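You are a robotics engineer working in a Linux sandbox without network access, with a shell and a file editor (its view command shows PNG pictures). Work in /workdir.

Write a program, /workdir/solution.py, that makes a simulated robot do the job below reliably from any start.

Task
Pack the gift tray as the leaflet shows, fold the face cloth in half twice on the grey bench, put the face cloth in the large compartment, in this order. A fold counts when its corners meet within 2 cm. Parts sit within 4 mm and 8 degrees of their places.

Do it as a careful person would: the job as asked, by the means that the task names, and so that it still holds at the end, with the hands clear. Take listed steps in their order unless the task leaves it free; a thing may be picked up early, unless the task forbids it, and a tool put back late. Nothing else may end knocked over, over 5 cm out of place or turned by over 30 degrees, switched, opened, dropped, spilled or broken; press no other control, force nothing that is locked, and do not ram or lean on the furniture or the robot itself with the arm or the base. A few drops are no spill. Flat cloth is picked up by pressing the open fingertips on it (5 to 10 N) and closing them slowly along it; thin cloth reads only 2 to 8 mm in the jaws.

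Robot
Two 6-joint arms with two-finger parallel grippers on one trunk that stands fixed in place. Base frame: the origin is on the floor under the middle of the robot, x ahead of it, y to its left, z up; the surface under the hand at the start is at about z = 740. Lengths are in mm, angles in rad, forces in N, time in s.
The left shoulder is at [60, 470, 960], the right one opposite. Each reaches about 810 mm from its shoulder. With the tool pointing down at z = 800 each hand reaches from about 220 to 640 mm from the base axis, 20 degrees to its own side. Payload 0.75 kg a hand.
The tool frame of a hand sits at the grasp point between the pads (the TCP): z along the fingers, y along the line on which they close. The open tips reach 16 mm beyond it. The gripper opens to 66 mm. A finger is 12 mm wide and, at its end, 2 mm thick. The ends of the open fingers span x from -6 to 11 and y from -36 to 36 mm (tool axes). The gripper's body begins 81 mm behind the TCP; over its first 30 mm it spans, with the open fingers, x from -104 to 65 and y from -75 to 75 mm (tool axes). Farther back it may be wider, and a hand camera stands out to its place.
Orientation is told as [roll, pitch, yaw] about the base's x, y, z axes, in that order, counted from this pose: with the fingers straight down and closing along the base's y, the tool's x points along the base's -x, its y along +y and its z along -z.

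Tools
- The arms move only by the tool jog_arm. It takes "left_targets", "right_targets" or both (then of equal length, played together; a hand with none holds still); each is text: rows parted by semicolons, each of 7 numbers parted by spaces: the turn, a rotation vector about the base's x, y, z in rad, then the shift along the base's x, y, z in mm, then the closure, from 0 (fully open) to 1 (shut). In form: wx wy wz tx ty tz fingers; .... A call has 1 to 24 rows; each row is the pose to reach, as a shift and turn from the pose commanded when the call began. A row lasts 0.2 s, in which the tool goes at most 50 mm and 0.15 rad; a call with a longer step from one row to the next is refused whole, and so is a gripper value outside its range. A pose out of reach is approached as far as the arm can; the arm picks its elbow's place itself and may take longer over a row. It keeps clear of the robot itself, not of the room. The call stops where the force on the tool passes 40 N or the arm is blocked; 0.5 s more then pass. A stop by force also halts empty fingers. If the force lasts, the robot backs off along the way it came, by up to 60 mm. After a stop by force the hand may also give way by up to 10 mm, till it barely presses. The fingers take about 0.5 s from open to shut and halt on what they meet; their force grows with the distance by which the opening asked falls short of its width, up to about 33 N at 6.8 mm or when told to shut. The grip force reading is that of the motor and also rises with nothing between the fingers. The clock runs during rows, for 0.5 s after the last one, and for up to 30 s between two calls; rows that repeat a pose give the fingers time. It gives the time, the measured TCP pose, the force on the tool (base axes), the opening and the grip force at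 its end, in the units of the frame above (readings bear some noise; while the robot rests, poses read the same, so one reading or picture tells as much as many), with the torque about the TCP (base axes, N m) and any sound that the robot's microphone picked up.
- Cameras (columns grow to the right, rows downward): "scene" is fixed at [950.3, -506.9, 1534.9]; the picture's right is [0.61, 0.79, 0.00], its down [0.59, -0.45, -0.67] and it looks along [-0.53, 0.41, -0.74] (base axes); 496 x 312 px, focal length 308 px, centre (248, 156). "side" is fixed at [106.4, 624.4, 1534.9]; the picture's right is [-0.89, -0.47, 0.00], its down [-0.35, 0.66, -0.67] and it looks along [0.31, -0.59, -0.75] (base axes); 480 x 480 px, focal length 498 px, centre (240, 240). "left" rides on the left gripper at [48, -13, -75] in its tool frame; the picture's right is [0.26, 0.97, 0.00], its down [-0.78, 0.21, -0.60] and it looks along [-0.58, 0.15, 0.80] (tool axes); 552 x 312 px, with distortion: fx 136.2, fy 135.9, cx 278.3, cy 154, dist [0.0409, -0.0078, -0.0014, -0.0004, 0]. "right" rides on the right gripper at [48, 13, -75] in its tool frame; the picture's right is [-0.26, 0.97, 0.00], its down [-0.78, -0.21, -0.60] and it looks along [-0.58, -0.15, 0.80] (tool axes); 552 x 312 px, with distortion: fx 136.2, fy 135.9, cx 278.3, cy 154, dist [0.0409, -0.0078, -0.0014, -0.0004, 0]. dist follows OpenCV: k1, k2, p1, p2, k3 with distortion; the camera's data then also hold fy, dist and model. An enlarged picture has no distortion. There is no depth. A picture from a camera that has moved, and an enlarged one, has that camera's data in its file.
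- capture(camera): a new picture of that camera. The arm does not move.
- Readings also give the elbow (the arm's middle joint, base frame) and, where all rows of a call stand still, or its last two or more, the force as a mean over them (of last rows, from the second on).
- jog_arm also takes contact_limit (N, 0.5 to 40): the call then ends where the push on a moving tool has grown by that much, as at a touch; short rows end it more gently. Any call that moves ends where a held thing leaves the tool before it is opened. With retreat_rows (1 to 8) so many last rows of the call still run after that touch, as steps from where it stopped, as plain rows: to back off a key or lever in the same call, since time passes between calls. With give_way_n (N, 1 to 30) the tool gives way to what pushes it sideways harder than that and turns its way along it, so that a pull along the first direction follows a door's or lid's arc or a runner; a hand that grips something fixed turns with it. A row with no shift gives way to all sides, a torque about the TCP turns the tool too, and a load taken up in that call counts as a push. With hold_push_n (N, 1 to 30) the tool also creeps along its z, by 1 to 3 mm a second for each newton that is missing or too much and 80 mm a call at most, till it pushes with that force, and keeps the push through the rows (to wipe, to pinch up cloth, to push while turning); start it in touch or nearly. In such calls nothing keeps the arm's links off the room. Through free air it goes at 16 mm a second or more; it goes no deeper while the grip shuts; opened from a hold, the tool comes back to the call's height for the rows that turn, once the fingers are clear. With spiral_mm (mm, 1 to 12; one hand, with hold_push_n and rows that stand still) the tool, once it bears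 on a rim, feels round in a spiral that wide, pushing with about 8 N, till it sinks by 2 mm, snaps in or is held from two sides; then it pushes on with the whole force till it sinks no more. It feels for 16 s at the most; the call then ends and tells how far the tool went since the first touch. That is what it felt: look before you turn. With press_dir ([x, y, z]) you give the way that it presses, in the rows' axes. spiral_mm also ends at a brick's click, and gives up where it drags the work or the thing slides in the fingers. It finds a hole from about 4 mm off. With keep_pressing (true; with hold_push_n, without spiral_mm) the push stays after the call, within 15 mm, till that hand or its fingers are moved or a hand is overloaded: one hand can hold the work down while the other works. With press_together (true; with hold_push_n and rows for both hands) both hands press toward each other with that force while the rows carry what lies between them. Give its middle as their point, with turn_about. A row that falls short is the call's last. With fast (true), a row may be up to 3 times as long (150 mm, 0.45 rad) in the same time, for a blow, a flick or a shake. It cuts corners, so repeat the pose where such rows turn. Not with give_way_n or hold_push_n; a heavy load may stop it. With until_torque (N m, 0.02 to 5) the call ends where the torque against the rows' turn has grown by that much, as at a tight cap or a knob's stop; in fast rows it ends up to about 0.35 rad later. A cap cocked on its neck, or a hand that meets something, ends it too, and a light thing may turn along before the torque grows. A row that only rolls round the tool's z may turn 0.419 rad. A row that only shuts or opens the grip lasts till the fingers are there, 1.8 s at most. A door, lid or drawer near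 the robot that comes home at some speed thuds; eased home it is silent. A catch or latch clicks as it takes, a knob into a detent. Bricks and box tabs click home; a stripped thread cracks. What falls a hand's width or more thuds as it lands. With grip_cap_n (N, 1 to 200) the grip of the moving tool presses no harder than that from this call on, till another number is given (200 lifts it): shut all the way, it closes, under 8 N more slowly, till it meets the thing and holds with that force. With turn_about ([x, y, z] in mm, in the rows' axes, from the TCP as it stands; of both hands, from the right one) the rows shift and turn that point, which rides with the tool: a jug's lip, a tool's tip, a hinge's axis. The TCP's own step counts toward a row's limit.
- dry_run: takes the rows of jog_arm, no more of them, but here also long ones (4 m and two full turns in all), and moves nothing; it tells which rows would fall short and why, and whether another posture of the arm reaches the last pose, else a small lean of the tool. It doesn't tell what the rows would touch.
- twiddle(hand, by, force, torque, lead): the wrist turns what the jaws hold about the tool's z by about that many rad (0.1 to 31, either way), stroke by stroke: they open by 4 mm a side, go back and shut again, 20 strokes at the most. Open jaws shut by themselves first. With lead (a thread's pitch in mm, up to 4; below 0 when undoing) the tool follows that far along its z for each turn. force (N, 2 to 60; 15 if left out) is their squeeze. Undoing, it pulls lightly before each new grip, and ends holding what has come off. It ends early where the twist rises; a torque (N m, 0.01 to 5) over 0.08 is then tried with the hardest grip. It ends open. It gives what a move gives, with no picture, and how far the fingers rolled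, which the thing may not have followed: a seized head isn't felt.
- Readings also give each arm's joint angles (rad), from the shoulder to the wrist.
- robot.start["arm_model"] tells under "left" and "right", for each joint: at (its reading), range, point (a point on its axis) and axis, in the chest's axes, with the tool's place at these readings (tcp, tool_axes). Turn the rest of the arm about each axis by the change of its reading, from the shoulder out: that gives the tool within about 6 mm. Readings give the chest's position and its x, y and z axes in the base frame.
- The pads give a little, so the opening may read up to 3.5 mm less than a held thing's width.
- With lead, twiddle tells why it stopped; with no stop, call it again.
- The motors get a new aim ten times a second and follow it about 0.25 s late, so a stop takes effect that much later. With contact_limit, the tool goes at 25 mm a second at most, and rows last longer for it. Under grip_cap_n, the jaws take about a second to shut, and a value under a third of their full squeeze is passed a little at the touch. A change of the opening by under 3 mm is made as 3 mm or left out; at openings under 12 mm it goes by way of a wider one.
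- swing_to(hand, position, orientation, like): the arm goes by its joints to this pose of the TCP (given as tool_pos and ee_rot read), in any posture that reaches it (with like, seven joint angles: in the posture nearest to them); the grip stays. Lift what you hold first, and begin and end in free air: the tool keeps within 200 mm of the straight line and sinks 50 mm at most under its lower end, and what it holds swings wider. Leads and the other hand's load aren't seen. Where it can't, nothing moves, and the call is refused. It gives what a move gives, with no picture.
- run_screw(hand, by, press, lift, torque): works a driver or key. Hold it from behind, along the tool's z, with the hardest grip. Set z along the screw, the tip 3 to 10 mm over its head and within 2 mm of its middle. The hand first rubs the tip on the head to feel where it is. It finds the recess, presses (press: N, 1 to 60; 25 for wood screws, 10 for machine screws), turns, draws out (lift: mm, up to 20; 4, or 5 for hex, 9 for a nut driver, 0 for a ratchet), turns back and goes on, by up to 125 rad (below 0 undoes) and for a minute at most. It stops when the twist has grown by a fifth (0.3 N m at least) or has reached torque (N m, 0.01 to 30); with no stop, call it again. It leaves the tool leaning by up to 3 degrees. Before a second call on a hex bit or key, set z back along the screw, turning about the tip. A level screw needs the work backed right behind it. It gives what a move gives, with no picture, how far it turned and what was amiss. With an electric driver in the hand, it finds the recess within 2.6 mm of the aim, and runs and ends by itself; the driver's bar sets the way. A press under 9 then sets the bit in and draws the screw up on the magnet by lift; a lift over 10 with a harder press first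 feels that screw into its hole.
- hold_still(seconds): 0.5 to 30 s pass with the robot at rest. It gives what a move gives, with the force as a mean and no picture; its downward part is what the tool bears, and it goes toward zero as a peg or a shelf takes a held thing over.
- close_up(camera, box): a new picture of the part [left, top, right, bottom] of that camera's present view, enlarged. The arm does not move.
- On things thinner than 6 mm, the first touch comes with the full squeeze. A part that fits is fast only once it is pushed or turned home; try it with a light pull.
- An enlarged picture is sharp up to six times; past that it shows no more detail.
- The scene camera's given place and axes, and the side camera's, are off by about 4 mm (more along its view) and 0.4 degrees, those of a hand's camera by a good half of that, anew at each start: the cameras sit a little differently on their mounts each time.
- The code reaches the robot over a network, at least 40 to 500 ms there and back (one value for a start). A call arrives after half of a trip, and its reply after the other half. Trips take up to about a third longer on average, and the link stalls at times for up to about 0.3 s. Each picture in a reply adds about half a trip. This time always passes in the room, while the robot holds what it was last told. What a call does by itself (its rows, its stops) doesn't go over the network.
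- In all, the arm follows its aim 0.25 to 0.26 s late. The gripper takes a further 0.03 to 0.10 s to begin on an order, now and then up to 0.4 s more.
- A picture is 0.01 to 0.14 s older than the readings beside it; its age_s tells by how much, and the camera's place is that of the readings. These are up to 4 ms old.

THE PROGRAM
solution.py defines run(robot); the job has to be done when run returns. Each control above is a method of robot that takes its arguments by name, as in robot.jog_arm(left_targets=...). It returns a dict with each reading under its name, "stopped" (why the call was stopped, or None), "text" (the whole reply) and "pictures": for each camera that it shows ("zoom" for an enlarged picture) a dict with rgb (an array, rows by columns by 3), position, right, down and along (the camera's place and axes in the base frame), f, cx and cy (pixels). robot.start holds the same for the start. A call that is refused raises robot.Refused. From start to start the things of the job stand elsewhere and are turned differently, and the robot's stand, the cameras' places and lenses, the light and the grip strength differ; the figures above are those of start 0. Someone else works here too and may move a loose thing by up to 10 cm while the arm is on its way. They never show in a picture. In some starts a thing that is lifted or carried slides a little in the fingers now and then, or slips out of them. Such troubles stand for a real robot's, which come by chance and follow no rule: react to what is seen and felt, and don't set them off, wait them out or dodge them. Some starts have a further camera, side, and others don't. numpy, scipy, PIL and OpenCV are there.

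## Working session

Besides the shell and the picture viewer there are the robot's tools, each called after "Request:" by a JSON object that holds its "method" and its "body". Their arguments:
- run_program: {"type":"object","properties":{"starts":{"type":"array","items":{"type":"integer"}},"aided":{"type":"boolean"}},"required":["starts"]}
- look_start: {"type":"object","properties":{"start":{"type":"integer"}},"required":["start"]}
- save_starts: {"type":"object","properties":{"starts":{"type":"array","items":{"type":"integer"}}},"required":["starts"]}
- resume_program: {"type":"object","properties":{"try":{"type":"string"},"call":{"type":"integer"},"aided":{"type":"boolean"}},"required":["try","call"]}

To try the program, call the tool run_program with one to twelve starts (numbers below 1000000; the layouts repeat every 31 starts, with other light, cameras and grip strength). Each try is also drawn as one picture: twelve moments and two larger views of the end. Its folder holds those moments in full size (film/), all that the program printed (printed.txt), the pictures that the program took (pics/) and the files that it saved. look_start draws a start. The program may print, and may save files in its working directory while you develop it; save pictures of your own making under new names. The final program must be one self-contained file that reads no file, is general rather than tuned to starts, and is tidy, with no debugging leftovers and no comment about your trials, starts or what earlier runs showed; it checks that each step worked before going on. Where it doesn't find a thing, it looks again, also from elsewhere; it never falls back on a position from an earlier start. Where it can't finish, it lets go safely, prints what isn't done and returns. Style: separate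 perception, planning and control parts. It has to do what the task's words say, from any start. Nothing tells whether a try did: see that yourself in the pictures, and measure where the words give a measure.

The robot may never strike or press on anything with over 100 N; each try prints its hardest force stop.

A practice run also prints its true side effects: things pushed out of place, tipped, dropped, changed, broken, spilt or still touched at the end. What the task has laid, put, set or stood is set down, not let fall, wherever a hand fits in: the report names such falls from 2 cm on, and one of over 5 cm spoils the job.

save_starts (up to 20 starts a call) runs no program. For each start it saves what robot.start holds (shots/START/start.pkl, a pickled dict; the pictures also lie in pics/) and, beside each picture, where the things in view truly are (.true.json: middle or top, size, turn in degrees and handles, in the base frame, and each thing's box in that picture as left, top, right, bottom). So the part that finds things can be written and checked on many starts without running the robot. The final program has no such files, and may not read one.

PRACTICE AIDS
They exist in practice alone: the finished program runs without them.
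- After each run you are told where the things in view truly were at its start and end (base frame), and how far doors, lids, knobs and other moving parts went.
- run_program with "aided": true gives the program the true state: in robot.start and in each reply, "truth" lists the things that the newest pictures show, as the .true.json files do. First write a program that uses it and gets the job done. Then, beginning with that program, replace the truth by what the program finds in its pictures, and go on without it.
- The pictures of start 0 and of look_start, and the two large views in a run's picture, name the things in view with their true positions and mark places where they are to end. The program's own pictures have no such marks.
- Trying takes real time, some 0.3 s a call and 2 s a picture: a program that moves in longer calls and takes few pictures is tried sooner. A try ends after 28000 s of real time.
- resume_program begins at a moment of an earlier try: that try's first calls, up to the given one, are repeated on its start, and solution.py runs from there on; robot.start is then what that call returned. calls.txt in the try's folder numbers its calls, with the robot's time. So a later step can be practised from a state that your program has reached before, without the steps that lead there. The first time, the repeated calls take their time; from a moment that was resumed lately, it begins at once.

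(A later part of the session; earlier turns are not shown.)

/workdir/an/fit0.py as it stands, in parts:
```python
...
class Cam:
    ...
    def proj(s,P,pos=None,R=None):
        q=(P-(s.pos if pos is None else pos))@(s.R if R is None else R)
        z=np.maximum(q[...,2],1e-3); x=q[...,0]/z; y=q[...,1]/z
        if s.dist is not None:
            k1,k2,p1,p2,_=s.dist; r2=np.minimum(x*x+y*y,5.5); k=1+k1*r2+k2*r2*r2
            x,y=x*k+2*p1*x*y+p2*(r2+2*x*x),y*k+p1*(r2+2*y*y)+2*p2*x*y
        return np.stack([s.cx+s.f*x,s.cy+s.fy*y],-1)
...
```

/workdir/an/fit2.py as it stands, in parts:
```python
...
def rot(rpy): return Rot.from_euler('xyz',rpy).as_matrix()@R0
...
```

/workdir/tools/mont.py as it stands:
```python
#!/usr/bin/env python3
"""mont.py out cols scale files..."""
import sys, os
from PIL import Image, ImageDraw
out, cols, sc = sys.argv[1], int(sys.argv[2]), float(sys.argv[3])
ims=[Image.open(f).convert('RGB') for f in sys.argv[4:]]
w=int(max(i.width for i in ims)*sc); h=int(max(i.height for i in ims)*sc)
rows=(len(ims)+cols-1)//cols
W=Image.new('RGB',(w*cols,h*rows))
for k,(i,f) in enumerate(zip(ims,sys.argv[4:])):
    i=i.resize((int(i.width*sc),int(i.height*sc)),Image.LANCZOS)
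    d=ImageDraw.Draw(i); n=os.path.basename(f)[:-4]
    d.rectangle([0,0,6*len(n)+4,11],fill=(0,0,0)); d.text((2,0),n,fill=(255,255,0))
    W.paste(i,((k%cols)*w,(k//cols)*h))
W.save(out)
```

```bash
mkdir -p /workdir/src; cd /workdir; cat > src/a_geometry.py <<'E'
"""Pack the gift tray, fold the face cloth twice and lay it in the large compartment.

Lengths are in mm and angles in rad. A frame is a 4 x 4 matrix. A pose is the vector
[x, y, z, yaw, lean_x, lean_y] of a tool that points down but for its lean.
"""
import itertools

import cv2
import numpy as np
from scipy import ndimage
from scipy.spatial import ConvexHull
from scipy.spatial.transform import Rotation

BENCH = 740.0
HANDS = ("left", "right")


class Trouble(Exception):
    """A step that could not be done."""


# ======================================================================== geometry

UP = np.array([0.0, 0.0, 1.0])
TOOL_DOWN = np.diag([-1.0, 1.0, -1.0])


def turn(vector):
    return cv2.Rodrigues(np.array(vector, float))[0]


def turn_vector(axes):
    return Rotation.from_matrix(axes).as_rotvec()


def nearest_turn(matrix):
    u, _, v = np.linalg.svd(matrix)
    return u @ v


def norm(vector):
    return np.linalg.norm(vector, axis=-1)


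def unit(vector):
    return vector / np.maximum(norm(vector), 1e-9)[..., None]


def wrap(angle, period=2 * np.pi):
    return (angle + period / 2) % period - period / 2


def heading(angle):
    return np.array([np.cos(angle), np.sin(angle)])


def angle_of(vector):
    return np.arctan2(vector[1], vector[0])


def frame(origin, axes=np.eye(3)):
    result = np.eye(4)
    result[:3, :3], result[:3, 3] = axes, origin
    return result


def level_frame(x, y, z, yaw):
    return frame([x, y, z], turn(UP * yaw))


def nudge(change):
    """The frame of a small shift and turn."""
    return frame(change[:3], turn(change[3:6]))


def inverse(rigid):
    return frame(-rigid[:3, :3].T @ rigid[:3, 3], rigid[:3, :3].T)


def apply(rigid, points):
    return points @ rigid[:3, :3].T + rigid[:3, 3]


def yaw_of(rigid):
    return angle_of(rigid[:, 0])


def tilt_of(rigid):
    return np.arccos(np.clip(rigid[2, 2], -1, 1))


def make_pose(place, z, yaw, lean=(0.0, 0.0)):
    return np.array([place[0], place[1], z, yaw, lean[0], lean[1]])


def raised(pose, by):
    return pose + np.array([0, 0, by, 0, 0, 0])


def tool_frame(pose):
    return frame(pose[:3], turn([pose[5], -pose[4], 0]) @ turn(UP * pose[3]) @ TOOL_DOWN)


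def pose_of(tool, near_yaw):
    pointing = tool[:3, 2]
    lean = unit(pointing[:2]) * np.arccos(np.clip(-pointing[2], -1, 1))
    yaw = angle_of((turn([-lean[1], lean[0], 0]) @ tool[:3, :3] @ TOOL_DOWN)[:, 0])
    return make_pose(tool[:2, 3], tool[2, 3], near_yaw + wrap(yaw - near_yaw), lean)


class Arm:
    """Kinematics of one arm."""

    JOINTS = [0, 1, 3, 4, 5, 6]
    HAND_LENGTH = 200.0
    REACH = 588.0

    def __init__(self, model, chest):
        self.zero = np.array(model["at"])[self.JOINTS]
        self.points = np.array(model["point"])[self.JOINTS] + chest
        self.axes = unit(np.array(model["axis"])[self.JOINTS])
        self.tool = frame(np.array(model["tcp"]) + chest, nearest_turn(np.array(model["tool_axes"]).T))
        self.shoulder = self.points[1]

    def links(self, joints):
        link = np.eye(4)
        for point, axis, angle in zip(self.points, self.axes, joints - self.zero):
            axes = turn(axis * angle)
            link = link @ frame(point - axes @ point, axes)
            yield link

    def tool_at(self, joints):
        *_, last = self.links(joints)
        return last @ self.tool

    def joints_for(self, target, joints):
        """The joint angles near the given ones that bring the tool nearest to the target."""
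        for _ in range(25):
            links = list(self.links(joints))
            tool = links[-1] @ self.tool
            miss = np.r_[target[:3, 3] - tool[:3, 3], 200 * turn_vector(target[:3, :3] @ tool[:3, :3].T)]
            if norm(miss) < 0.02:
                break
            axes = np.array([link[:3, :3] @ axis for link, axis in zip(links, self.axes)])
            points = np.array([apply(link, point) for link, point in zip(links, self.points)])
            slopes = np.hstack([np.cross(axes, tool[:3, 3] - points), 200 * axes]).T
            step = np.linalg.solve(slopes.T @ slopes + 25 * np.eye(6), slopes.T @ miss)
            joints = joints + step / max(1.0, abs(step).max() / 0.3)
        return joints

    def bearing(self, place):
        return angle_of(np.asarray(place)[:2] - self.shoulder[:2])

    def stretch(self, pose):
        """How far the wrist is from the shoulder in this pose."""
        tool = tool_frame(pose)
        return norm(tool[:3, 3] - self.HAND_LENGTH * tool[:3, 2] - self.shoulder)

    def leaned(self, pose, along=None, reach=REACH, most=1.0):
        """The pose with the least lean that brings it within reach, or None."""
        outward = heading(self.bearing(pose))
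        way = outward if along is None else along * np.sign(along @ outward)
        for angle in np.arange(0, most + 1e-6, 0.02):
            result = np.r_[pose[:4], way * angle]
            if self.stretch(result) <= reach:
                return result
        return None
E
cat > src/e_control.py <<'E'


# ========================================================================= control

class Hand:
    """One arm's readings, and what is known of its commands."""

    FRICTION = np.array([4.0, 14.0, 7.5, 5.0, 6.0, 4.0]) / 1000
    SAG = np.array([0.0, 0.0, -22.0, 0.0, 11.0, 0.0]) / 1000
    WIDEST = 66.0

    def __init__(self, name, world, start):
        self.name, self.world, self.arm = name, world, world.arms[name]
        self.lead = np.zeros(6)
        self.read(start)
        self.gap = self.opening if self.opening < self.WIDEST - 1 else self.WIDEST

    def read(self, reply):
        self.world.joints[self.name] = np.array(reply[self.name + "_joint angles"])[Arm.JOINTS]
        self.opening = self.world.openings[self.name] = reply[self.name + "_opening"]

    @property
    def tool(self):
        return self.world.tool(self.name)

    @property
    def pose(self):
        tool = self.tool
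        return pose_of(tool, self.arm.bearing(tool[:3, 3]))

    def command(self):
        """The frame that the motors are thought to aim at."""
        return self.arm.tool_at(self.world.joints[self.name] + self.SAG + self.lead)

    def commands_for(self, poses):
        """Frames to command so that the tool passes these poses in spite of the joints' friction."""
        offsets = self.world.joint_offsets(self.name)
        joints = resting = self.world.joints[self.name]
        for pose in poses:
            joints = self.arm.joints_for(tool_frame(pose), joints + offsets) - offsets
            moving = abs(joints - resting) > 0.0012
            self.lead = np.where(moving, np.sign(joints - resting) * self.FRICTION, self.lead)
            resting = np.where(moving, joints, resting)
            yield self.arm.tool_at(resting + self.SAG + self.lead)


class Motion:
    """Moves the hands along paths of poses."""

    def __init__(self, robot, world):
        self.robot = robot
        self.hands = {name: Hand(name, world, robot.start) for name in HANDS}

    def call(self, tool, **arguments):
        reply = getattr(self.robot, tool)(**arguments)
        for hand in self.hands.values():
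            hand.read(reply)
        return reply

    def follow(self, paths, step=36.0, gaps=None, **options):
        """Takes each hand through its poses, in step with the other. Tells why it stopped, if it did."""
        corners = {hand: np.array([hand.pose, *path]) for hand, path in paths.items()}
        legs = np.max([np.maximum(norm(np.diff(c[:, :3], axis=0)), 290 * norm(np.diff(c[:, 3:], axis=0)))
                       for c in corners.values()], axis=0)
        times = np.concatenate([k + np.linspace(0, 1, max(1, int(np.ceil(leg / step))) + 1)[1:]
                                for k, leg in enumerate(legs)])
        plans = {}
        for hand, poses in corners.items():
            dense = np.array([np.interp(times, np.arange(len(poses)), column) for column in poses.T]).T
            frames = [hand.command(), *hand.commands_for(dense)]
            gap = (gaps or {}).get(hand, hand.gap)
            plans[hand] = list(zip(frames, np.linspace(hand.gap, gap, len(frames))))
        return self.play(self.refined(plans), options)

    @staticmethod
    def refined(plans):
        """The plans with rows put in where a step would be too long."""
        result = {hand: plan[:1] for hand, plan in plans.items()}
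        for k in range(1, len(next(iter(plans.values())))):
            steps = {hand: row_between(plan[k - 1][0], plan[k][0]) for hand, plan in plans.items()}
            count = int(max(max(norm(s[:3]) / 0.145, norm(s[3:]) / 48) for s in steps.values())) + 1
            for hand, step in steps.items():
                before = plans[hand][k - 1][0]
                result[hand] += [(frame(before[:3, 3] + step[3:] * share, turn(step[:3] * share) @ before[:3, :3]),
                                  plans[hand][k][1]) for share in np.arange(1, count + 1) / count]
        return result

    def play(self, plans, options):
        rows = len(next(iter(plans.values()))) - 1
        for part in np.array_split(np.arange(1, rows + 1), (rows + 23) // 24):
            targets = {}
            for hand, plan in plans.items():
                targets[hand.name + "_targets"] = ";".join(
                    " ".join("%.4f" % value for value in
                             [*row_between(plan[part[0] - 1][0], plan[k][0]), 1 - plan[k][1] / Hand.WIDEST])
                    for k in part)
                hand.gap = plan[part[-1]][1]
            stopped = self.call("jog_arm", **targets, **options)["stopped"]
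            if stopped:
                for hand in plans:
                    hand.lead = np.zeros(6)
                return stopped
        return None

    def settle(self, targets, within=1.5, tries=3):
        """Corrects what is left of a move."""
        for _ in range(tries):
            misses = {hand: pose - hand.pose for hand, pose in targets.items()}
            paths = {hand: [targets[hand]] for hand, miss in misses.items()
                     if max(norm(miss[:2]), abs(miss[2]) / 2, 80 * norm(miss[3:])) > within}
            if not paths or self.follow(paths):
                return

    def set_jaws(self, gaps, rows=1, **options):
        """Brings the jaws to these gaps while the arms stand still."""
        plans = {hand: [(np.eye(4), value) for value in np.linspace(hand.gap, gap, rows + 1)]
                 for hand, gap in gaps.items()}
        return self.play(plans, options)

    def wait(self, seconds):
        self.call("hold_still", seconds=seconds)


def row_between(first, second):
    return np.r_[turn_vector(second[:3, :3] @ first[:3, :3].T), second[:3, 3] - first[:3, 3]]
E
cat > exp/dbg.py <<'E'


# ---- experiment helpers
import sys, time, pickle
from PIL import Image
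np.set_printoptions(precision=2, suppress=True, linewidth=200)
D = np.radians
class Spy:
    """wraps robot: logs calls, keeps truth"""
    def __init__(s, robot):
        s.r = robot; s.start = robot.start; s.Refused = robot.Refused; s.n = 0; s.truth = robot.start.get('truth'); s.log = []; s.t = robot.start.get('t', 0); s.t0 = time.time(); s.last = robot.start
    def __getattr__(s, name):
        def f(**k):
            r = getattr(s.r, name)(**k); s.n += 1
            if r.get('truth'): s.truth = r['truth']
            if 't' in r: s.t = r['t']
            if 'left_tool_pos' in r: s.last = r
            s.log.append((s.n, name, k, {a: b for a, b in r.items() if a != 'pictures'}))
            if r.get('stopped'): print('STOP', s.n, r['stopped'])
            return r
        return f
    def thing(s, name, k=0): return [x for x in s.truth if x['name'] == name][k]
    def zoom(s, cam, P, radius, name):
        c = s.start['pictures'][cam]
        d = np.array(P) - c['position']; z = d @ c['along']
        u = c['cx'] + c['f'] * (d @ c['right']) / z; v = c['cy'] + c['f'] * (d @ c['down']) / z; r = c['f'] * radius / z
        H, W = c['rgb'].shape[:2]
        p = s.close_up(camera=cam, box=[float(x) for x in (max(0, u - r), max(0, v - r), min(W, u + r), min(H, v + r))])['pictures']['zoom']
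        Image.fromarray(p['rgb']).save('z%03d_%s.png' % (s.n, name))
    def done(s):
        pickle.dump(s.log, open('log.pkl', 'wb')); print('real %.0f sim %.0f' % (time.time() - s.t0, s.t)); sys.stdout.flush()
class FakeWorld:
    def __init__(s, start, model):
        s.arms = {h: Arm(model[h], np.array([0, 0, 960.])) for h in HANDS}; s.joints = {}; s.openings = {}
    def joint_offsets(s, h): return np.zeros(6)
    def tool(s, h): return s.arms[h].tool_at(s.joints[h])
E
python3 - <<'E'
import json,numpy as np
for s in range(31):
    th={}
    for c in('scene','side','left','right'):
        for x in json.load(open(f'/workdir/shots/{s}/pics/000_{c}.true.json'))['things']: th[(x['name'],tuple(x.get('centre',x.get('top'))))]=x
    cl=[x for (n,_),x in th.items() if n=='face cloth'][0]; tr=[x for (n,_),x in th.items() if n=='gift tray'][0]
    parts=[x for (n,_),x in th.items() if n in('soap dish','slatted rack','guest soap','tea light')]
    C=np.array(cl['own_corners']).astype(int)
    print(s,'tray',np.array(tr['centre'][:2]).astype(int),'c2',C[2],'c3',C[3],'dR(c2) %d dL(c3) %d dR(c3) %d'%(np.hypot(C[2][0]-60,C[2][1]+470),np.hypot(C[3][0]-60,C[3][1]-470),np.hypot(C[3][0]-60,C[3][1]+470)),'dir23 %d'%np.degrees(np.arctan2(*(C[3]-C[2])[1::-1])),'min part y',min(p['centre'][1] for p in parts))
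E
```

```text
0 tray [ 477 -352] c2 [ 407 -193  743] c3 [554 -18 744] dR(c2) 444 dL(c3) 694 dR(c3) 669 dir23 49 min part y 130.0Traceback (most recent call last):
  File "<stdin>", line 6, in <module>
IndexError: list index out of range
```

```bash
cd /workdir; cat > an/truth.py <<'E'
import json,numpy as np
def things(s):
    th={}
    for c in('scene','side','left','right'):
        for x in json.load(open(f'/workdir/shots/{s}/pics/000_{c}.true.json'))['things']: th[(x['name'],tuple(x.get('centre',x.get('top'))))]=x
    out={}
    for (n,_),x in th.items(): out.setdefault(n,[]).append(x)
    return out
if __name__=='__main__':
  for s in range(31):
    th=things(s)
    cl=th['face cloth'][0]; tr=np.array(th['large compartment'][0]['top'])-[50,0,0] if 'large compartment' in th else np.array(th['gift tray'][0]['centre'])
    parts=sum([th.get(n,[]) for n in('soap dish','slatted rack','guest soap','tea light')],[])
    C=np.array(cl['own_corners']).astype(int)
    print(s,'tray',tr[:2].astype(int),'c2',C[2],'c3',C[3],'dR(c2) %d dL(c3) %d dR(c3) %d'%(np.hypot(C[2][0]-60,C[2][1]+470),np.hypot(C[3][0]-60,C[3][1]-470),np.hypot(C[3][0]-60,C[3][1]+470)),'dir23 %d'%np.degrees(np.arctan2(*(C[3]-C[2])[1::-1])),len(parts),[tuple(int(v) for v in p['centre'][:2]) for p in parts if p['centre'][1]<140])
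E
python3 an/truth.py
```

```text
0 tray [ 477 -352] c2 [ 407 -193  743] c3 [554 -18 744] dR(c2) 444 dL(c3) 694 dR(c3) 669 dir23 49 5 [(383, 130)]
1 tray [ 427 -452] c2 [ 477 -294  743] c3 [597 -98 745] dR(c2) 452 dL(c3) 781 dR(c3) 653 dir23 58 5 [(349, 65)]
2 tray [ 427 -352] c2 [ 433 -209  743] c3 [532  -2 744] dR(c2) 455 dL(c3) 667 dR(c3) 664 dir23 64 5 []
3 tray [ 427 -252] c2 [ 442 -121  743] c3 [564  77 745] dR(c2) 517 dL(c3) 639 dR(c3) 743 dir23 58 5 []
4 tray [ 427 -352] c2 [ 375 -193  743] c3 [519 -22 744] dR(c2) 419 dL(c3) 672 dR(c3) 641 dir23 49 5 [(379, 128)]
5 tray [ 427 -352] c2 [ 415 -223  743] c3 [520 -17 744] dR(c2) 432 dL(c3) 669 dR(c3) 645 dir23 62 5 [(408, 93), (544, 110), (293, 75)]
6 tray [ 477 -352] c2 [ 407 -186  743] c3 [539  -3 743] dR(c2) 448 dL(c3) 673 dR(c3) 668 dir23 54 5 []
7 tray [ 427 -302] c2 [ 464 -109  743] c3 [519 110 745] dR(c2) 541 dL(c3) 583 dR(c3) 739 dir23 75 5 []
8 tray [ 427 -402] c2 [ 407 -265  743] c3 [523 -68 744] dR(c2) 403 dL(c3) 709 dR(c3) 613 dir23 59 5 [(316, -28), (535, 95), (402, 27)]
9 tray [ 477 -352] c2 [ 496 -185  743] c3 [597   5 744] dR(c2) 520 dL(c3) 710 dR(c3) 716 dir23 62 5 [(407, 22), (448, 138)]
10 tray [ 427 -352] c2 [ 463 -201  743] c3 [512  20 744] dR(c2) 484 dL(c3) 637 dR(c3) 666 dir23 77 5 [(321, 80)]
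11 tray [ 477 -352] c2 [ 584 -185  743] c3 [647  34 745] dR(c2) 596 dL(c3) 731 dR(c3) 773 dir23 73 5 []
12 tray [ 477 -452] c2 [ 516 -254  743] c3 [605 -50 746] dR(c2) 504 dL(c3) 753 dR(c3) 688 dir23 66 5 [(387, 22), (395, 113), (575, 26)]
13 tray [ 427 -402] c2 [ 396 -271  743] c3 [487 -63 745] dR(c2) 390 dL(c3) 682 dR(c3) 589 dir23 66 5 [(338, -3)]
14 tray [ 477 -302] c2 [ 613 -132  743] c3 [651  85 744] dR(c2) 648 dL(c3) 705 dR(c3) 810 dir23 80 5 [(422, 76)]
15 tray [ 427 -352] c2 [ 452 -169  743] c3 [499  48 745] dR(c2) 494 dL(c3) 608 dR(c3) 679 dir23 77 5 []
16 tray [ 427 -352] c2 [ 518 -198  743] c3 [595  15 744] dR(c2) 532 dL(c3) 702 dR(c3) 722 dir23 70 5 [(515, 110), (318, 69)]
17 tray [ 477 -352] c2 [ 549 -155  743] c3 [570  74 743] dR(c2) 581 dL(c3) 645 dR(c3) 745 dir23 84 5 [(379, 116)]
18 tray [ 427 -402] c2 [ 353 -234  743] c3 [523 -68 743] dR(c2) 376 dL(c3) 709 dR(c3) 613 dir23 44 5 [(323, 127)]
19 tray [ 427 -402] c2 [ 481 -269  743] c3 [602 -74 745] dR(c2) 466 dL(c3) 767 dR(c3) 671 dir23 58 5 [(316, 34), (489, 91), (367, 130)]
20 tray [ 427 -402] c2 [ 394 -218  743] c3 [488 -10 745] dR(c2) 418 dL(c3) 643 dR(c3) 628 dir23 65 5 [(438, 120)]
21 tray [ 427 -302] c2 [407 -98 743] c3 [548  76 745] dR(c2) 508 dL(c3) 627 dR(c3) 732 dir23 50 5 [(290, 114)]
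22 tray [ 427 -402] c2 [ 413 -221  743] c3 [528 -25 744] dR(c2) 431 dL(c3) 681 dR(c3) 645 dir23 59 5 [(315, 94)]
23 tray [ 427 -452] c2 [ 502 -277  743] c3 [593 -59 744] dR(c2) 482 dL(c3) 750 dR(c3) 673 dir23 67 5 [(409, 30), (368, -106)]
24 tray [ 427 -352] c2 [ 516 -197  743] c3 [531  23 744] dR(c2) 531 dL(c3) 649 dR(c3) 681 dir23 86 5 [(511, 99), (307, 91)]
25 tray [ 427 -252] c2 [370 -66 743] c3 [507 110 744] dR(c2) 509 dL(c3) 573 dR(c3) 732 dir23 52 5 []
26 tray [ 427 -352] c2 [ 515 -203  743] c3 [636  -7 743] dR(c2) 527 dL(c3) 747 dR(c3) 739 dir23 58 5 []
27 tray [ 477 -402] c2 [ 570 -224  743] c3 [649 -17 744] dR(c2) 566 dL(c3) 764 dR(c3) 743 dir23 69 5 [(413, 120)]
28 tray [ 477 -352] c2 [ 437 -174  743] c3 [555  20 744] dR(c2) 479 dL(c3) 668 dR(c3) 696 dir23 58 5 []
29 tray [ 427 -402] c2 [ 487 -253  743] c3 [569 -44 746] dR(c2) 478 dL(c3) 723 dR(c3) 663 dir23 68 5 [(501, 71)]
30 tray [ 477 -352] c2 [ 516 -162  743] c3 [630  30 744] dR(c2) 550 dL(c3) 720 dR(c3) 758 dir23 59 5 [(325, 74), (513, 113)]
```

```bash
cd /workdir; cat > exp/e5.py <<'E'
def run(robot):
    sys.stdout=open('out.txt','w')
    b=Spy(robot); w=FakeWorld(b.start,b.start['arm_model']); m=Motion(b,w); L,R=m.hands['left'],m.hands['right']
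    def cor(tag=''):
        c=b.thing('face cloth'); C=np.array(c['own_corners']); print(tag,'t',b.t,C.astype(int).tolist(),c['lies_open'],c['top_z'],'L',L.pose,L.opening,'R',R.pose,R.opening); sys.stdout.flush(); return C
    def pinch(h,P,yaw,gap=44):
        p=make_pose(P,775,yaw); p=h.arm.leaned(p,heading(yaw))
        m.follow({h:[raised(p,120),raised(p,40)]},gaps={h:gap}); m.follow({h:[p]}); print('miss',h.pose-p); m.settle({h:p}); print('miss',h.pose-p)
        m.set_jaws({h:gap},rows=8,hold_push_n=7); m.set_jaws({h:0},rows=10,hold_push_n=7); m.set_jaws({h:0},rows=2)
        h.lead=np.zeros(6)
    C=cor(); a=angle_of(C[3]-C[2])
    d2=a+D(45); d3=a+np.pi-D(45)
    pinch(R,C[2,:2]+28*heading(d2),wrap(d2-np.pi)); cor('pinch R')
    p=R.pose; p[2]=775; p[4:]=0.5*heading(a); m.follow({R:[p]}); C=cor('leanR')
    pinch(L,C[3,:2]+28*heading(d3),wrap(d3-np.pi)); cor('pinch L')
    b.zoom('scene',[430,0,760],200,'pinched')
    y0=20
    def both(x,z,half,lean=.3): return {L:[make_pose([x,y0+half],z,D(45),[0,-lean])],R:[make_pose([x,y0-half],z,D(-45),[0,lean])]}
    m.follow(both(440,900,100),step=25); cor('up'); b.zoom('scene',[430,0,820],220,'up')
    m.follow(both(410,1080,108),step=25); m.wait(1); cor('hang'); b.zoom('scene',[410,0,930],220,'hang'); b.zoom('side',[410,0,930],220,'hang')
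    m.follow(both(430,1030,108),step=20); cor('low')
    m.follow(both(390,990,108),step=15); cor('lay'); b.zoom('scene',[410,0,850],220,'lay')
    m.follow(both(280,900,108),step=15); C=cor('lay'); b.zoom('scene',[380,0,820],220,'lay'); b.zoom('side',[380,0,820],220,'lay')
    b.done()
E
cat src/a_geometry.py src/e_control.py exp/dbg.py exp/e5.py > solution.py
```

```text
(no output)
```

Request:
{"method": "run_program", "body": {"starts": [7,25], "aided": true}}

```text
start 7: the program ran to its end; ended at 41 s after 29 calls; force stops 0; side effects: face cloth is still touched; picture: runs/009_start7/film.png
truly, at the start (base frame, mm): soap dish middle [301.0, 182.0, 749.0], turned -129.0 degrees; slatted rack middle [510.0, 252.0, 751.0], turned -116.0 degrees; guest soap middle [309.0, 349.0, 751.0], turned 35.0 degrees; tea light middle [376.0, 482.0, 752.0], turned 18.0 degrees; tea light middle [411.0, 281.0, 752.0], turned -50.0 degrees; face cloth middle [445.0, 32.0, 761.0], its own corners [[448.0, 115.0, 746.0], [391.0, 28.0, 743.0], [464.0, -109.0, 743.0], [519.0, 110.0, 745.0]], 34% lying open; grey bench top [632.0, -2.0, 740.0], turned -90.0 degrees; large compartment top [477.0, -302.0, 744.0], turned -90.0 degrees; gift tray middle [427.0, -302.0, 754.0], turned -90.0 degrees
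truly, at the end (base frame, mm): soap dish middle [301.0, 182.0, 749.0], turned -129.0 degrees; slatted rack middle [510.0, 252.0, 751.0], turned -116.0 degrees; guest soap middle [309.0, 349.0, 751.0], turned 35.0 degrees; tea light middle [376.0, 482.0, 752.0], turned 18.0 degrees; tea light middle [411.0, 281.0, 752.0], turned -50.0 degrees; face cloth middle [295.0, 27.0, 803.0], its own corners [[386.0, 159.0, 743.0], [331.0, -95.0, 743.0], [298.0, -103.0, 888.0], [287.0, 146.0, 884.0]], 43% lying open; grey bench top [632.0, -2.0, 740.0], turned -90.0 degrees; large compartment top [477.0, -302.0, 744.0], turned -90.0 degrees; gift tray middle [427.0, -302.0, 754.0], turned -90.0 degrees

start 25: the program ran to its end; ended at 54 s after 27 calls; force stops 0; side effects: face cloth is still touched; picture: runs/009_start25/film.png
truly, at the start (base frame, mm): soap dish middle [311.0, 480.0, 749.0], turned -169.0 degrees; slatted rack middle [440.0, 468.0, 751.0], turned -159.0 degrees; guest soap middle [295.0, 333.0, 751.0], turned 45.0 degrees; tea light middle [329.0, 180.0, 752.0], turned 113.0 degrees; tea light middle [525.0, 267.0, 752.0], turned 110.0 degrees; face cloth middle [406.0, 72.0, 762.0], its own corners [[447.0, 137.0, 744.0], [359.0, 91.0, 743.0], [370.0, -66.0, 743.0], [507.0, 110.0, 744.0]], 33% lying open; grey bench top [632.0, 48.0, 740.0], turned -90.0 degrees; large compartment top [477.0, -252.0, 744.0], turned -90.0 degrees; gift tray middle [427.0, -252.0, 754.0], turned -90.0 degrees
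truly, at the end (base frame, mm): soap dish middle [311.0, 480.0, 749.0], turned -169.0 degrees; slatted rack middle [440.0, 468.0, 751.0], turned -159.0 degrees; guest soap middle [295.0, 333.0, 751.0], turned 45.0 degrees; tea light middle [329.0, 180.0, 752.0], turned 113.0 degrees; tea light middle [525.0, 267.0, 752.0], turned 110.0 degrees; face cloth middle [344.0, 110.0, 780.0], its own corners [[432.0, 160.0, 764.0], [321.0, 92.0, 744.0], [417.0, 149.0, 751.0], [286.0, 144.0, 865.0]], 29% lying open; grey bench top [632.0, 48.0, 740.0], turned -90.0 degrees; large compartment top [477.0, -252.0, 744.0], turned -90.0 degrees; gift tray middle [427.0, -252.0, 754.0], turned -90.0 degrees
```

```bash
cd /workdir; cat runs/009_start7/out.txt runs/009_start25/out.txt | cut -c1-260; python3 tools/mont.py tmp/m.png 4 0.9 runs/009_start7/z*.png runs/009_start25/z*{pinched,up}.png runs/009_start25/z*hang.png
```

```text
 t 0.0 [[448, 115, 746], [391, 28, 743], [464, -109, 743], [519, 110, 745]] 0.34 798.0 L [ 379.13  315.08 1056.63   -0.     -0.01    0.  ] 65.9 R [348.26 -60.09 992.32   0.    -0.01  -0.01] 65.9
miss [-4.82 -1.41 -3.55  0.01 -0.01 -0.01]
miss [-0.97  1.4  -1.12 -0.   -0.    0.  ]
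pinch R t 13.8 [[448, 115, 746], [391, 28, 743], [467, -96, 756], [519, 110, 745]] 0.32 798.0 L [ 378.98  314.8  1056.03   -0.     -0.01    0.01] 65.9 R [460.86 -70.37 757.34  -1.03   0.05   0.05] 2.9
leanR t 15.2 [[449, 115, 746], [391, 28, 743], [459, -97, 749], [519, 110, 745]] 0.33 798.0 L [ 378.98  314.8  1056.03   -0.     -0.01    0.01] 65.9 R [457.33 -74.94 756.2   -1.02   0.09   0.46] 2.7
miss [ 1.78  2.43 -0.58  0.    0.   -0.  ]
miss [ 0.62  0.4   0.27  0.   -0.    0.  ]
pinch L t 27.4 [[448, 115, 747], [391, 28, 743], [461, -99, 749], [518, 111, 747]] 0.33 797.0 L [500.84  91.82 759.19   0.53   0.01  -0.02] 4.4 R [457.01 -75.8  757.69  -1.03   0.1    0.47] 2.7
up t 30.1 [[445, 115, 752], [391, 28, 743], [459, -97, 878], [445, 144, 862]] 0.25 894.0 L [436.75 125.55 880.38   0.79  -0.04  -0.27] 4.0 R [438.48 -78.85 896.79  -0.79  -0.01   0.29] 2.7
hang t 34.3 [[448, 148, 857], [387, -97, 860], [434, -103, 1062], [420, 142, 1066]] 0.27 1083.0 L [ 411.66  126.01 1085.54    0.78    0.     -0.29] 4.0 R [ 413.62  -85.71 1079.42   -0.79    0.      0.3 ] 2.7
low t 36.0 [[449, 149, 800], [411, -106, 820], [451, -105, 1021], [437, 146, 1013]] 0.25 1036.0 L [ 427.81  128.56 1032.27    0.79    0.     -0.31] 4.0 R [ 429.05  -88.72 1037.52   -0.78    0.01    0.32] 2.7
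lay t 37.6 [[417, 152, 755], [375, -101, 765], [412, -104, 967], [399, 146, 967]] 0.27 983.0 L [390.73 127.6  986.31   0.78  -0.    -0.29] 4.0 R [390.7  -87.09 984.69  -0.79  -0.     0.29] 2.7
lay t 40.5 [[386, 159, 743], [331, -95, 743], [298, -103, 888], [288, 147, 884]] 0.43 902.0 L [279.46 127.02 903.62   0.79   0.    -0.3 ] 4.0 R [276.9  -87.1  904.54  -0.79   0.     0.3 ] 2.7
real 83 sim 40
 t 0.0 [[447, 137, 744], [359, 91, 743], [370, -66, 743], [507, 110, 744]] 0.33 799.0 L [ 394.94  369.37 1038.18   -0.     -0.01    0.  ] 65.9 R [ 289.05  -26.61 1071.92    0.     -0.01   -0.01] 65.9
miss [-1.09  0.17 -0.33  0.01 -0.    0.  ]
miss [-1.09  0.17 -0.33  0.01 -0.    0.  ]
pinch R t 11.9 [[447, 137, 744], [359, 91, 743], [364, -62, 743], [507, 110, 744]] 0.33 799.0 L [ 395.37  369.24 1038.77   -0.     -0.01    0.  ] 65.9 R [367.49 -35.57 758.84  -1.44   0.     0.02] 7.0
leanR t 14.1 [[447, 137, 744], [359, 91, 743], [368, -62, 743], [507, 110, 744]] 0.33 799.0 L [ 395.37  369.24 1038.77   -0.     -0.01    0.  ] 65.9 R [364.55 -41.79 759.66  -1.44   0.29   0.36] 2.7
miss [ 1.05  2.51  1.15 -0.    0.    0.01]
miss [-2.45 -1.3  -3.29  0.   -0.    0.  ]
pinch L t 35.4 [[448, 131, 744], [359, 91, 743], [367, -61, 743], [504, 118, 745]] 0.33 797.0 L [483.73  96.45 760.83   0.13   0.03  -0.03] 5.1 R [363.74 -41.07 762.23  -1.44   0.29   0.37] 2.4
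STOP 16 stopped in row 8 (right hand): the held thing left the tool; the commanded pose is now the measured one
up t 39.1 [[436, 153, 754], [358, 90, 743], [438, -74, 770], [449, 140, 819]] 0.3 848.0 L [441.47 122.8  857.07   0.69  -0.04  -0.24] 5.1 R [430.26 -76.3  877.53  -0.88   0.02   0.31] 0.0
hang t 44.5 [[451, 130, 840], [322, 92, 743], [417, 152, 825], [420, 145, 1039]] 0.19 1064.0 L [ 411.47  126.84 1076.35    0.79   -0.     -0.29] 5.1 R [ 411.11  -87.42 1079.88   -0.79    0.      0.3 ] 0.0
low t 47.2 [[473, 131, 798], [321, 92, 744], [440, 151, 783], [438, 146, 996]] 0.22 1022.0 L [ 429.14  128.17 1034.2     0.78    0.     -0.31] 5.1 R [ 429.29  -87.92 1031.2    -0.78   -0.      0.31] 0.0
lay t 49.0 [[432, 147, 750], [321, 92, 744], [418, 148, 747], [400, 145, 949]] 0.16 975.0 L [391.34 127.08 987.45   0.78   0.    -0.3 ] 5.1 R [390.48 -87.74 984.92  -0.78  -0.01   0.29] 0.0
lay t 52.5 [[432, 160, 764], [321, 92, 744], [417, 149, 751], [287, 144, 866]] 0.29 892.0 L [278.36 127.44 902.79   0.79  -0.    -0.31] 5.1 R [279.23 -87.54 904.97  -0.78   0.01   0.3 ] 0.0
real 107 sim 52
```

View /workdir/tmp/m.png

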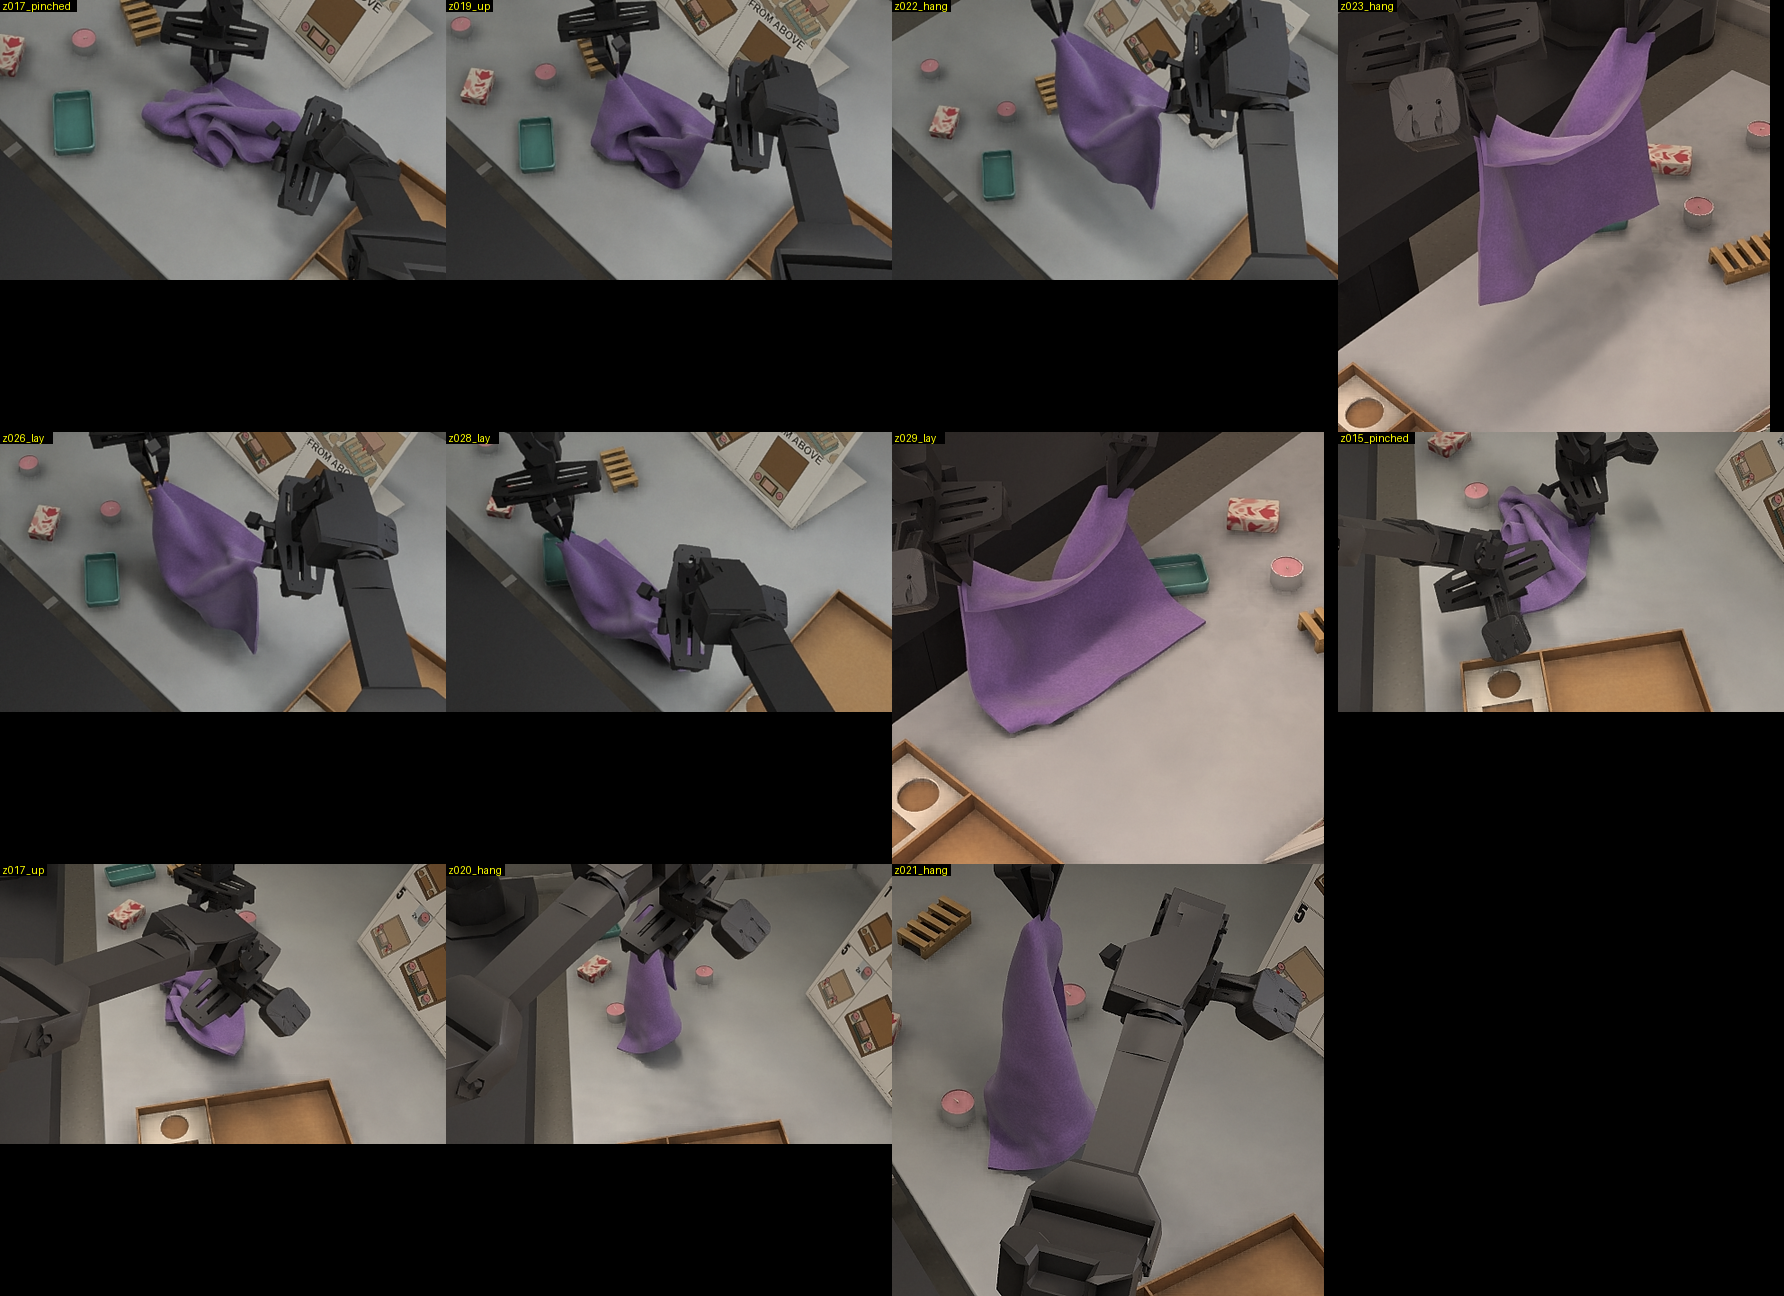

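```bash
cd /workdir; python3 -c "
import pickle
log=pickle.load(open('runs/009_start7/log.pkl','rb'))
for n,name,k,r in log[3:10]: print(n,name,{a:b for a,b in k.items() if 'targ' not in a},r['t'],r['right_tool_pos'],r['right_wrist_force'],r['right_opening'],[x for x in r if x not in log[0][3]],[l for l in r['text'].split('\n') if not l.startswith(('left','right','chest','t:'))])
"
cat > an/fing.py <<'E'
import sys; sys.path.insert(0,'an')
from fit2 import *
out=[]
for f in ['runs/005_start4/s008_lz.pkl','runs/005_start15/s007_rz.pkl']:
    p=pickle.load(open(f,'rb')); c=Cam(p); h=p['cam']; st=p['state']; t=np.array(st[h+'_tool_pos']); R=rot(st[h+'_ee_rot'])
    im=(255*(c.rgb/255.)**.5).astype(np.uint8); im=cv2.resize(im,None,fx=3,fy=3,interpolation=cv2.INTER_CUBIC)
    for s in(-1,1):
        for P,col in(((6,33*s,16),(255,0,0)),((-6,33*s,16),(0,255,0)),((6,33*s,0),(255,255,0)),((-6,33*s,0),(0,255,255)),((0,0,0),(255,0,255))):
            u=c.proj(t+R@np.array(P,float)); cv2.circle(im,(int(u[0]*3+1),int(u[1]*3+1)),3,col,-1)
    out.append(im[300:900])
cv2.imwrite('tmp/m.png',np.vstack(out)[...,::-1])
E
python3 an/fing.py
```

```text
4 jog_arm {} 5.7 [447.5, -86.0, 772.8] [3.9, 3.6, -2.4] 44.1 [] []
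5 jog_arm {} 6.5 [448.9, -83.4, 774.4] [-0.7, -2.3, -3.0] 44.1 [] []
6 jog_arm {'hold_push_n': 7} 8.7 [455.5, -76.6, 771.4] [-9.2, -8.7, 3.1] 44.1 ['left_mean force', 'right_mean force'] []
7 jog_arm {'hold_push_n': 7} 12.8 [461.0, -71.0, 757.2] [-0.8, -2.2, 10.4] 2.9 ['left_mean force', 'right_mean force'] []
8 jog_arm {} 13.8 [461.1, -71.0, 757.2] [-0.8, -1.8, 11.0] 2.9 ['left_mean force', 'right_mean force'] []
9 jog_arm {} 15.2 [456.8, -74.7, 755.8] [8.6, 6.3, -3.1] 2.7 [] []
10 jog_arm {} 18.2 [456.7, -75.1, 756.0] [6.6, 5.9, -2.6] 2.7 ["left joints allow a turn about the tool's z of"] []
```

View /workdir/tmp/m.png

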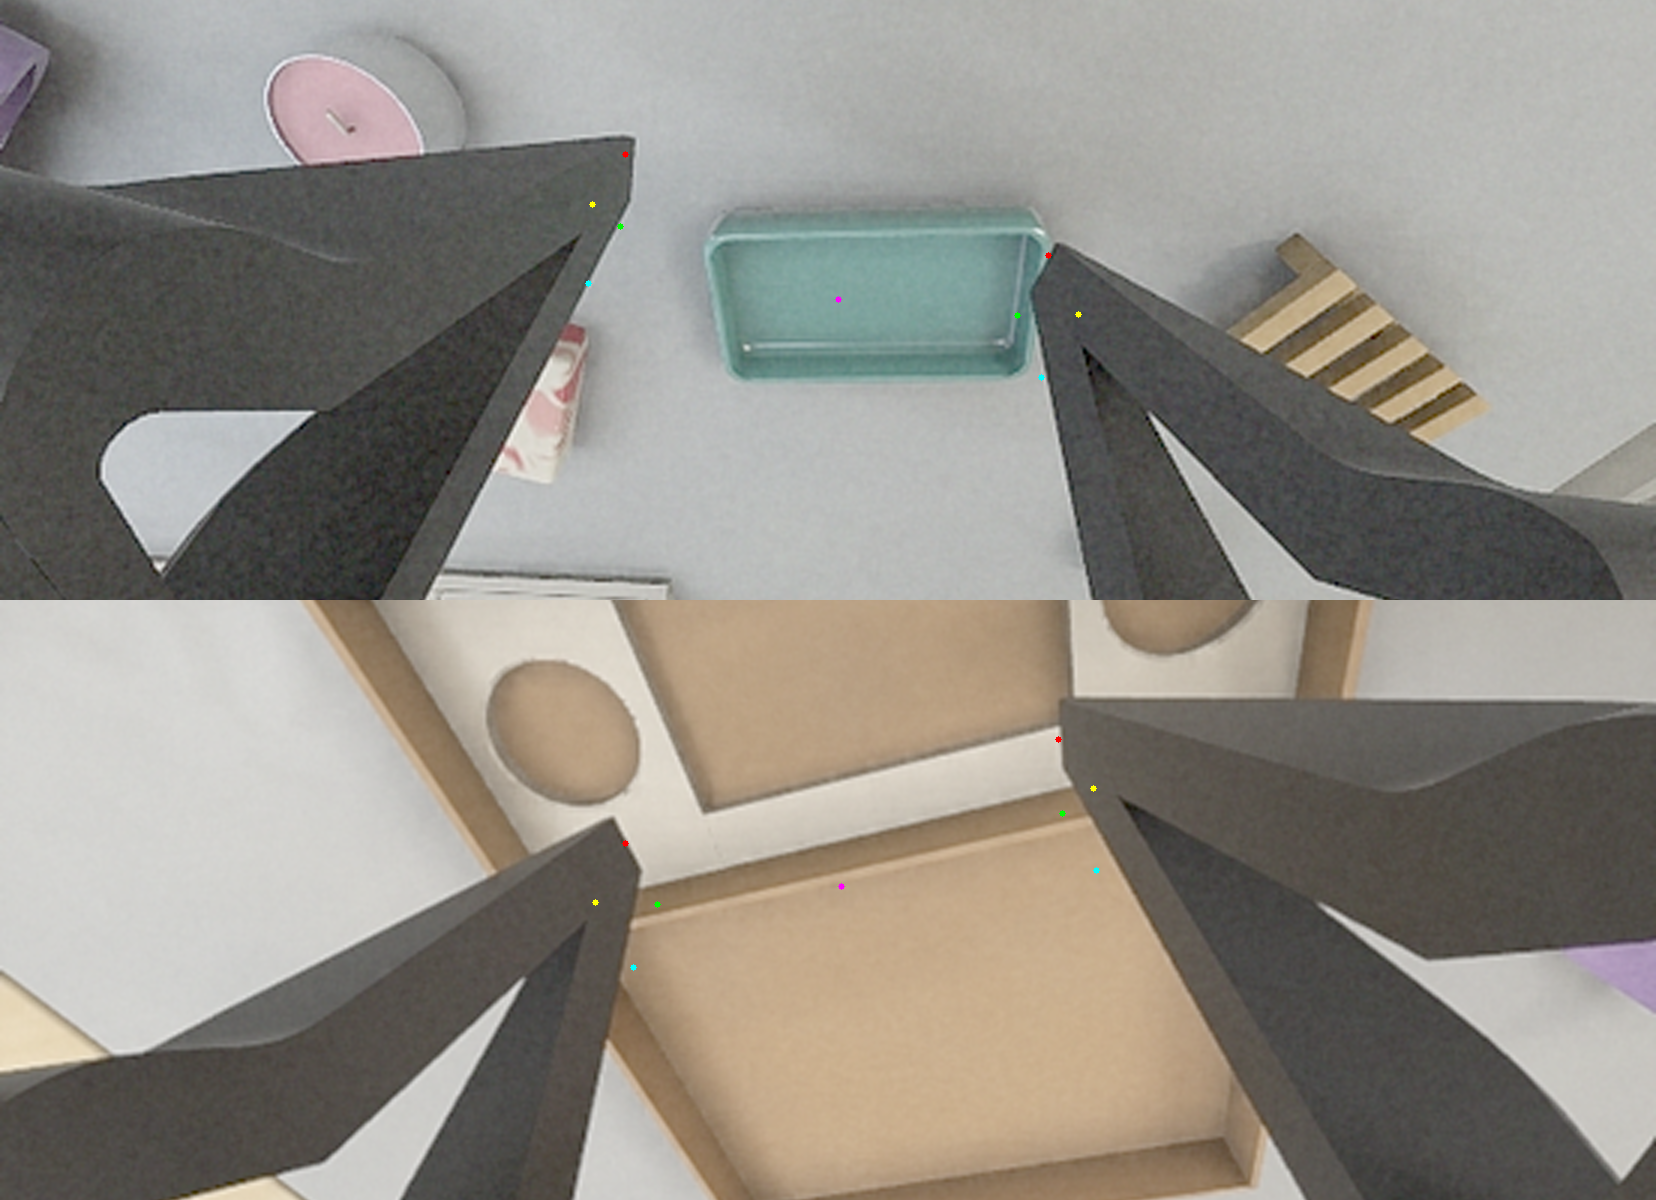

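```bash
cd /workdir; cat > an/col.py <<'E'
import sys; sys.path.insert(0,'an')
from fit2 import *; from truth import things
import matplotlib; matplotlib.use('Agg'); import matplotlib.pyplot as plt
E
python3 an/col.py 2>&1 | tail -1
cat > an/col.py <<'E'
import sys; sys.path.insert(0,'an')
from fit2 import *; from truth import things
S={}
tiles=[]
for s in range(31):
    d=pickle.load(open(f'shots/{s}/start.pkl','rb')); th=things(s)
    for cam in('scene','left','right'):
        c=Cam(d['pictures'][cam]); L=np.log(c.rgb+12.)
        g=np.stack(np.meshgrid(np.arange(300,640,10),np.arange(-500,500,10)),-1).reshape(-1,2); u=c.proj(np.c_[g,np.full(len(g),740)]).round().astype(int)
        ok=(u[:,0]>=0)&(u[:,1]>=0)&(u[:,0]<L.shape[1])&(u[:,1]<L.shape[0]); v=L[u[ok,1],u[ok,0]]; v=v[v.mean(1)>np.percentile(v.mean(1),80)-.5]; v=v[np.ptp(v,axis=1)<.25]; w=np.median(v,0)
        S.setdefault('white '+cam,[]).append([w[0]-w[1],w[2]-w[1],w.mean()]); v=v-w
        S.setdefault('bench',[]).extend(np.c_[v[:,0]-v[:,1],v[:,2]-v[:,1],v.mean(1)][::20])
        if cam!='scene': continue
        tiles.append(c.rgb)
        for n,z,r in(('soap dish',748,15),('slatted rack',763,15),('guest soap',762,15),('tea light',759,9),('face cloth',770,25),('large compartment',744,60)):
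            for x in th.get(n,[]):
                P=np.array(x.get('centre',x.get('top')))[:2]+np.random.uniform(-r,r,(40,2)); u=c.proj(np.c_[P,np.full(40,z)]).round().astype(int).clip(0,[495,311]); v=L[u[:,1],u[:,0]]-w
                v=v[v.mean(1)>-.9]; S.setdefault(n,[]).extend(np.c_[v[:,0]-v[:,1],v[:,2]-v[:,1],v.mean(1)])
for n,v in S.items(): print('%-18s'%n,*[np.percentile(np.array(v)[:,k],[2,15,50,85,98]) for k in range(3)])
tiles+=[tiles[0]*0]; cv2.imwrite('tmp/m.png',np.vstack([np.hstack([cv2.resize(t,None,fx=.75,fy=.75,interpolation=cv2.INTER_AREA) for t in tiles[i:i+4]]) for i in range(8,32,4)])[...,::-1])
E
python3 an/col.py
```

```text
ModuleNotFoundError: No module named 'matplotlib'
white scene        [-0.05 -0.01  0.01  0.03  0.06] [-0.07 -0.06 -0.03 -0.01  0.01] [4.86 4.98 5.08 5.22 5.31]
bench              [-0.03 -0.01 -0.    0.01  0.12] [-0.08 -0.02 -0.    0.01  0.13] [-0.35 -0.16  0.    0.13  0.29]
soap dish          [-0.45 -0.41 -0.34 -0.2  -0.04] [-0.07 -0.05 -0.04 -0.01  0.04] [-0.75 -0.51 -0.35 -0.08  0.37]
slatted rack       [0.06 0.15 0.18 0.22 0.29] [-0.54 -0.36 -0.28 -0.21 -0.07] [-0.87 -0.68 -0.31 -0.1   0.07]
guest soap         [0.02 0.07 0.16 0.31 0.66] [-0.11 -0.08 -0.06 -0.04  0.01] [-0.53 -0.22  0.09  0.26  0.35]
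tea light          [0.01 0.15 0.29 0.33 0.36] [-0.01  0.01  0.03  0.04  0.06] [-0.47 -0.28 -0.05  0.07  0.17]
face cloth         [0.09 0.16 0.19 0.23 0.25] [0.15 0.27 0.35 0.39 0.44] [-0.78 -0.49 -0.26 -0.07  0.18]
large compartment  [0.03 0.22 0.23 0.24 0.26] [-0.36 -0.33 -0.32 -0.29 -0.02] [-0.61 -0.19 -0.11 -0.01  0.1 ]
white left         [-0.03 -0.02  0.01  0.04  0.08] [-0.09 -0.07 -0.03  0.    0.02] [4.89 5.   5.11 5.23 5.32]
white right        [-0.06 -0.03  0.01  0.05  0.08] [-0.07 -0.06 -0.03  0.01  0.02] [4.85 4.94 5.07 5.19 5.3 ]
```

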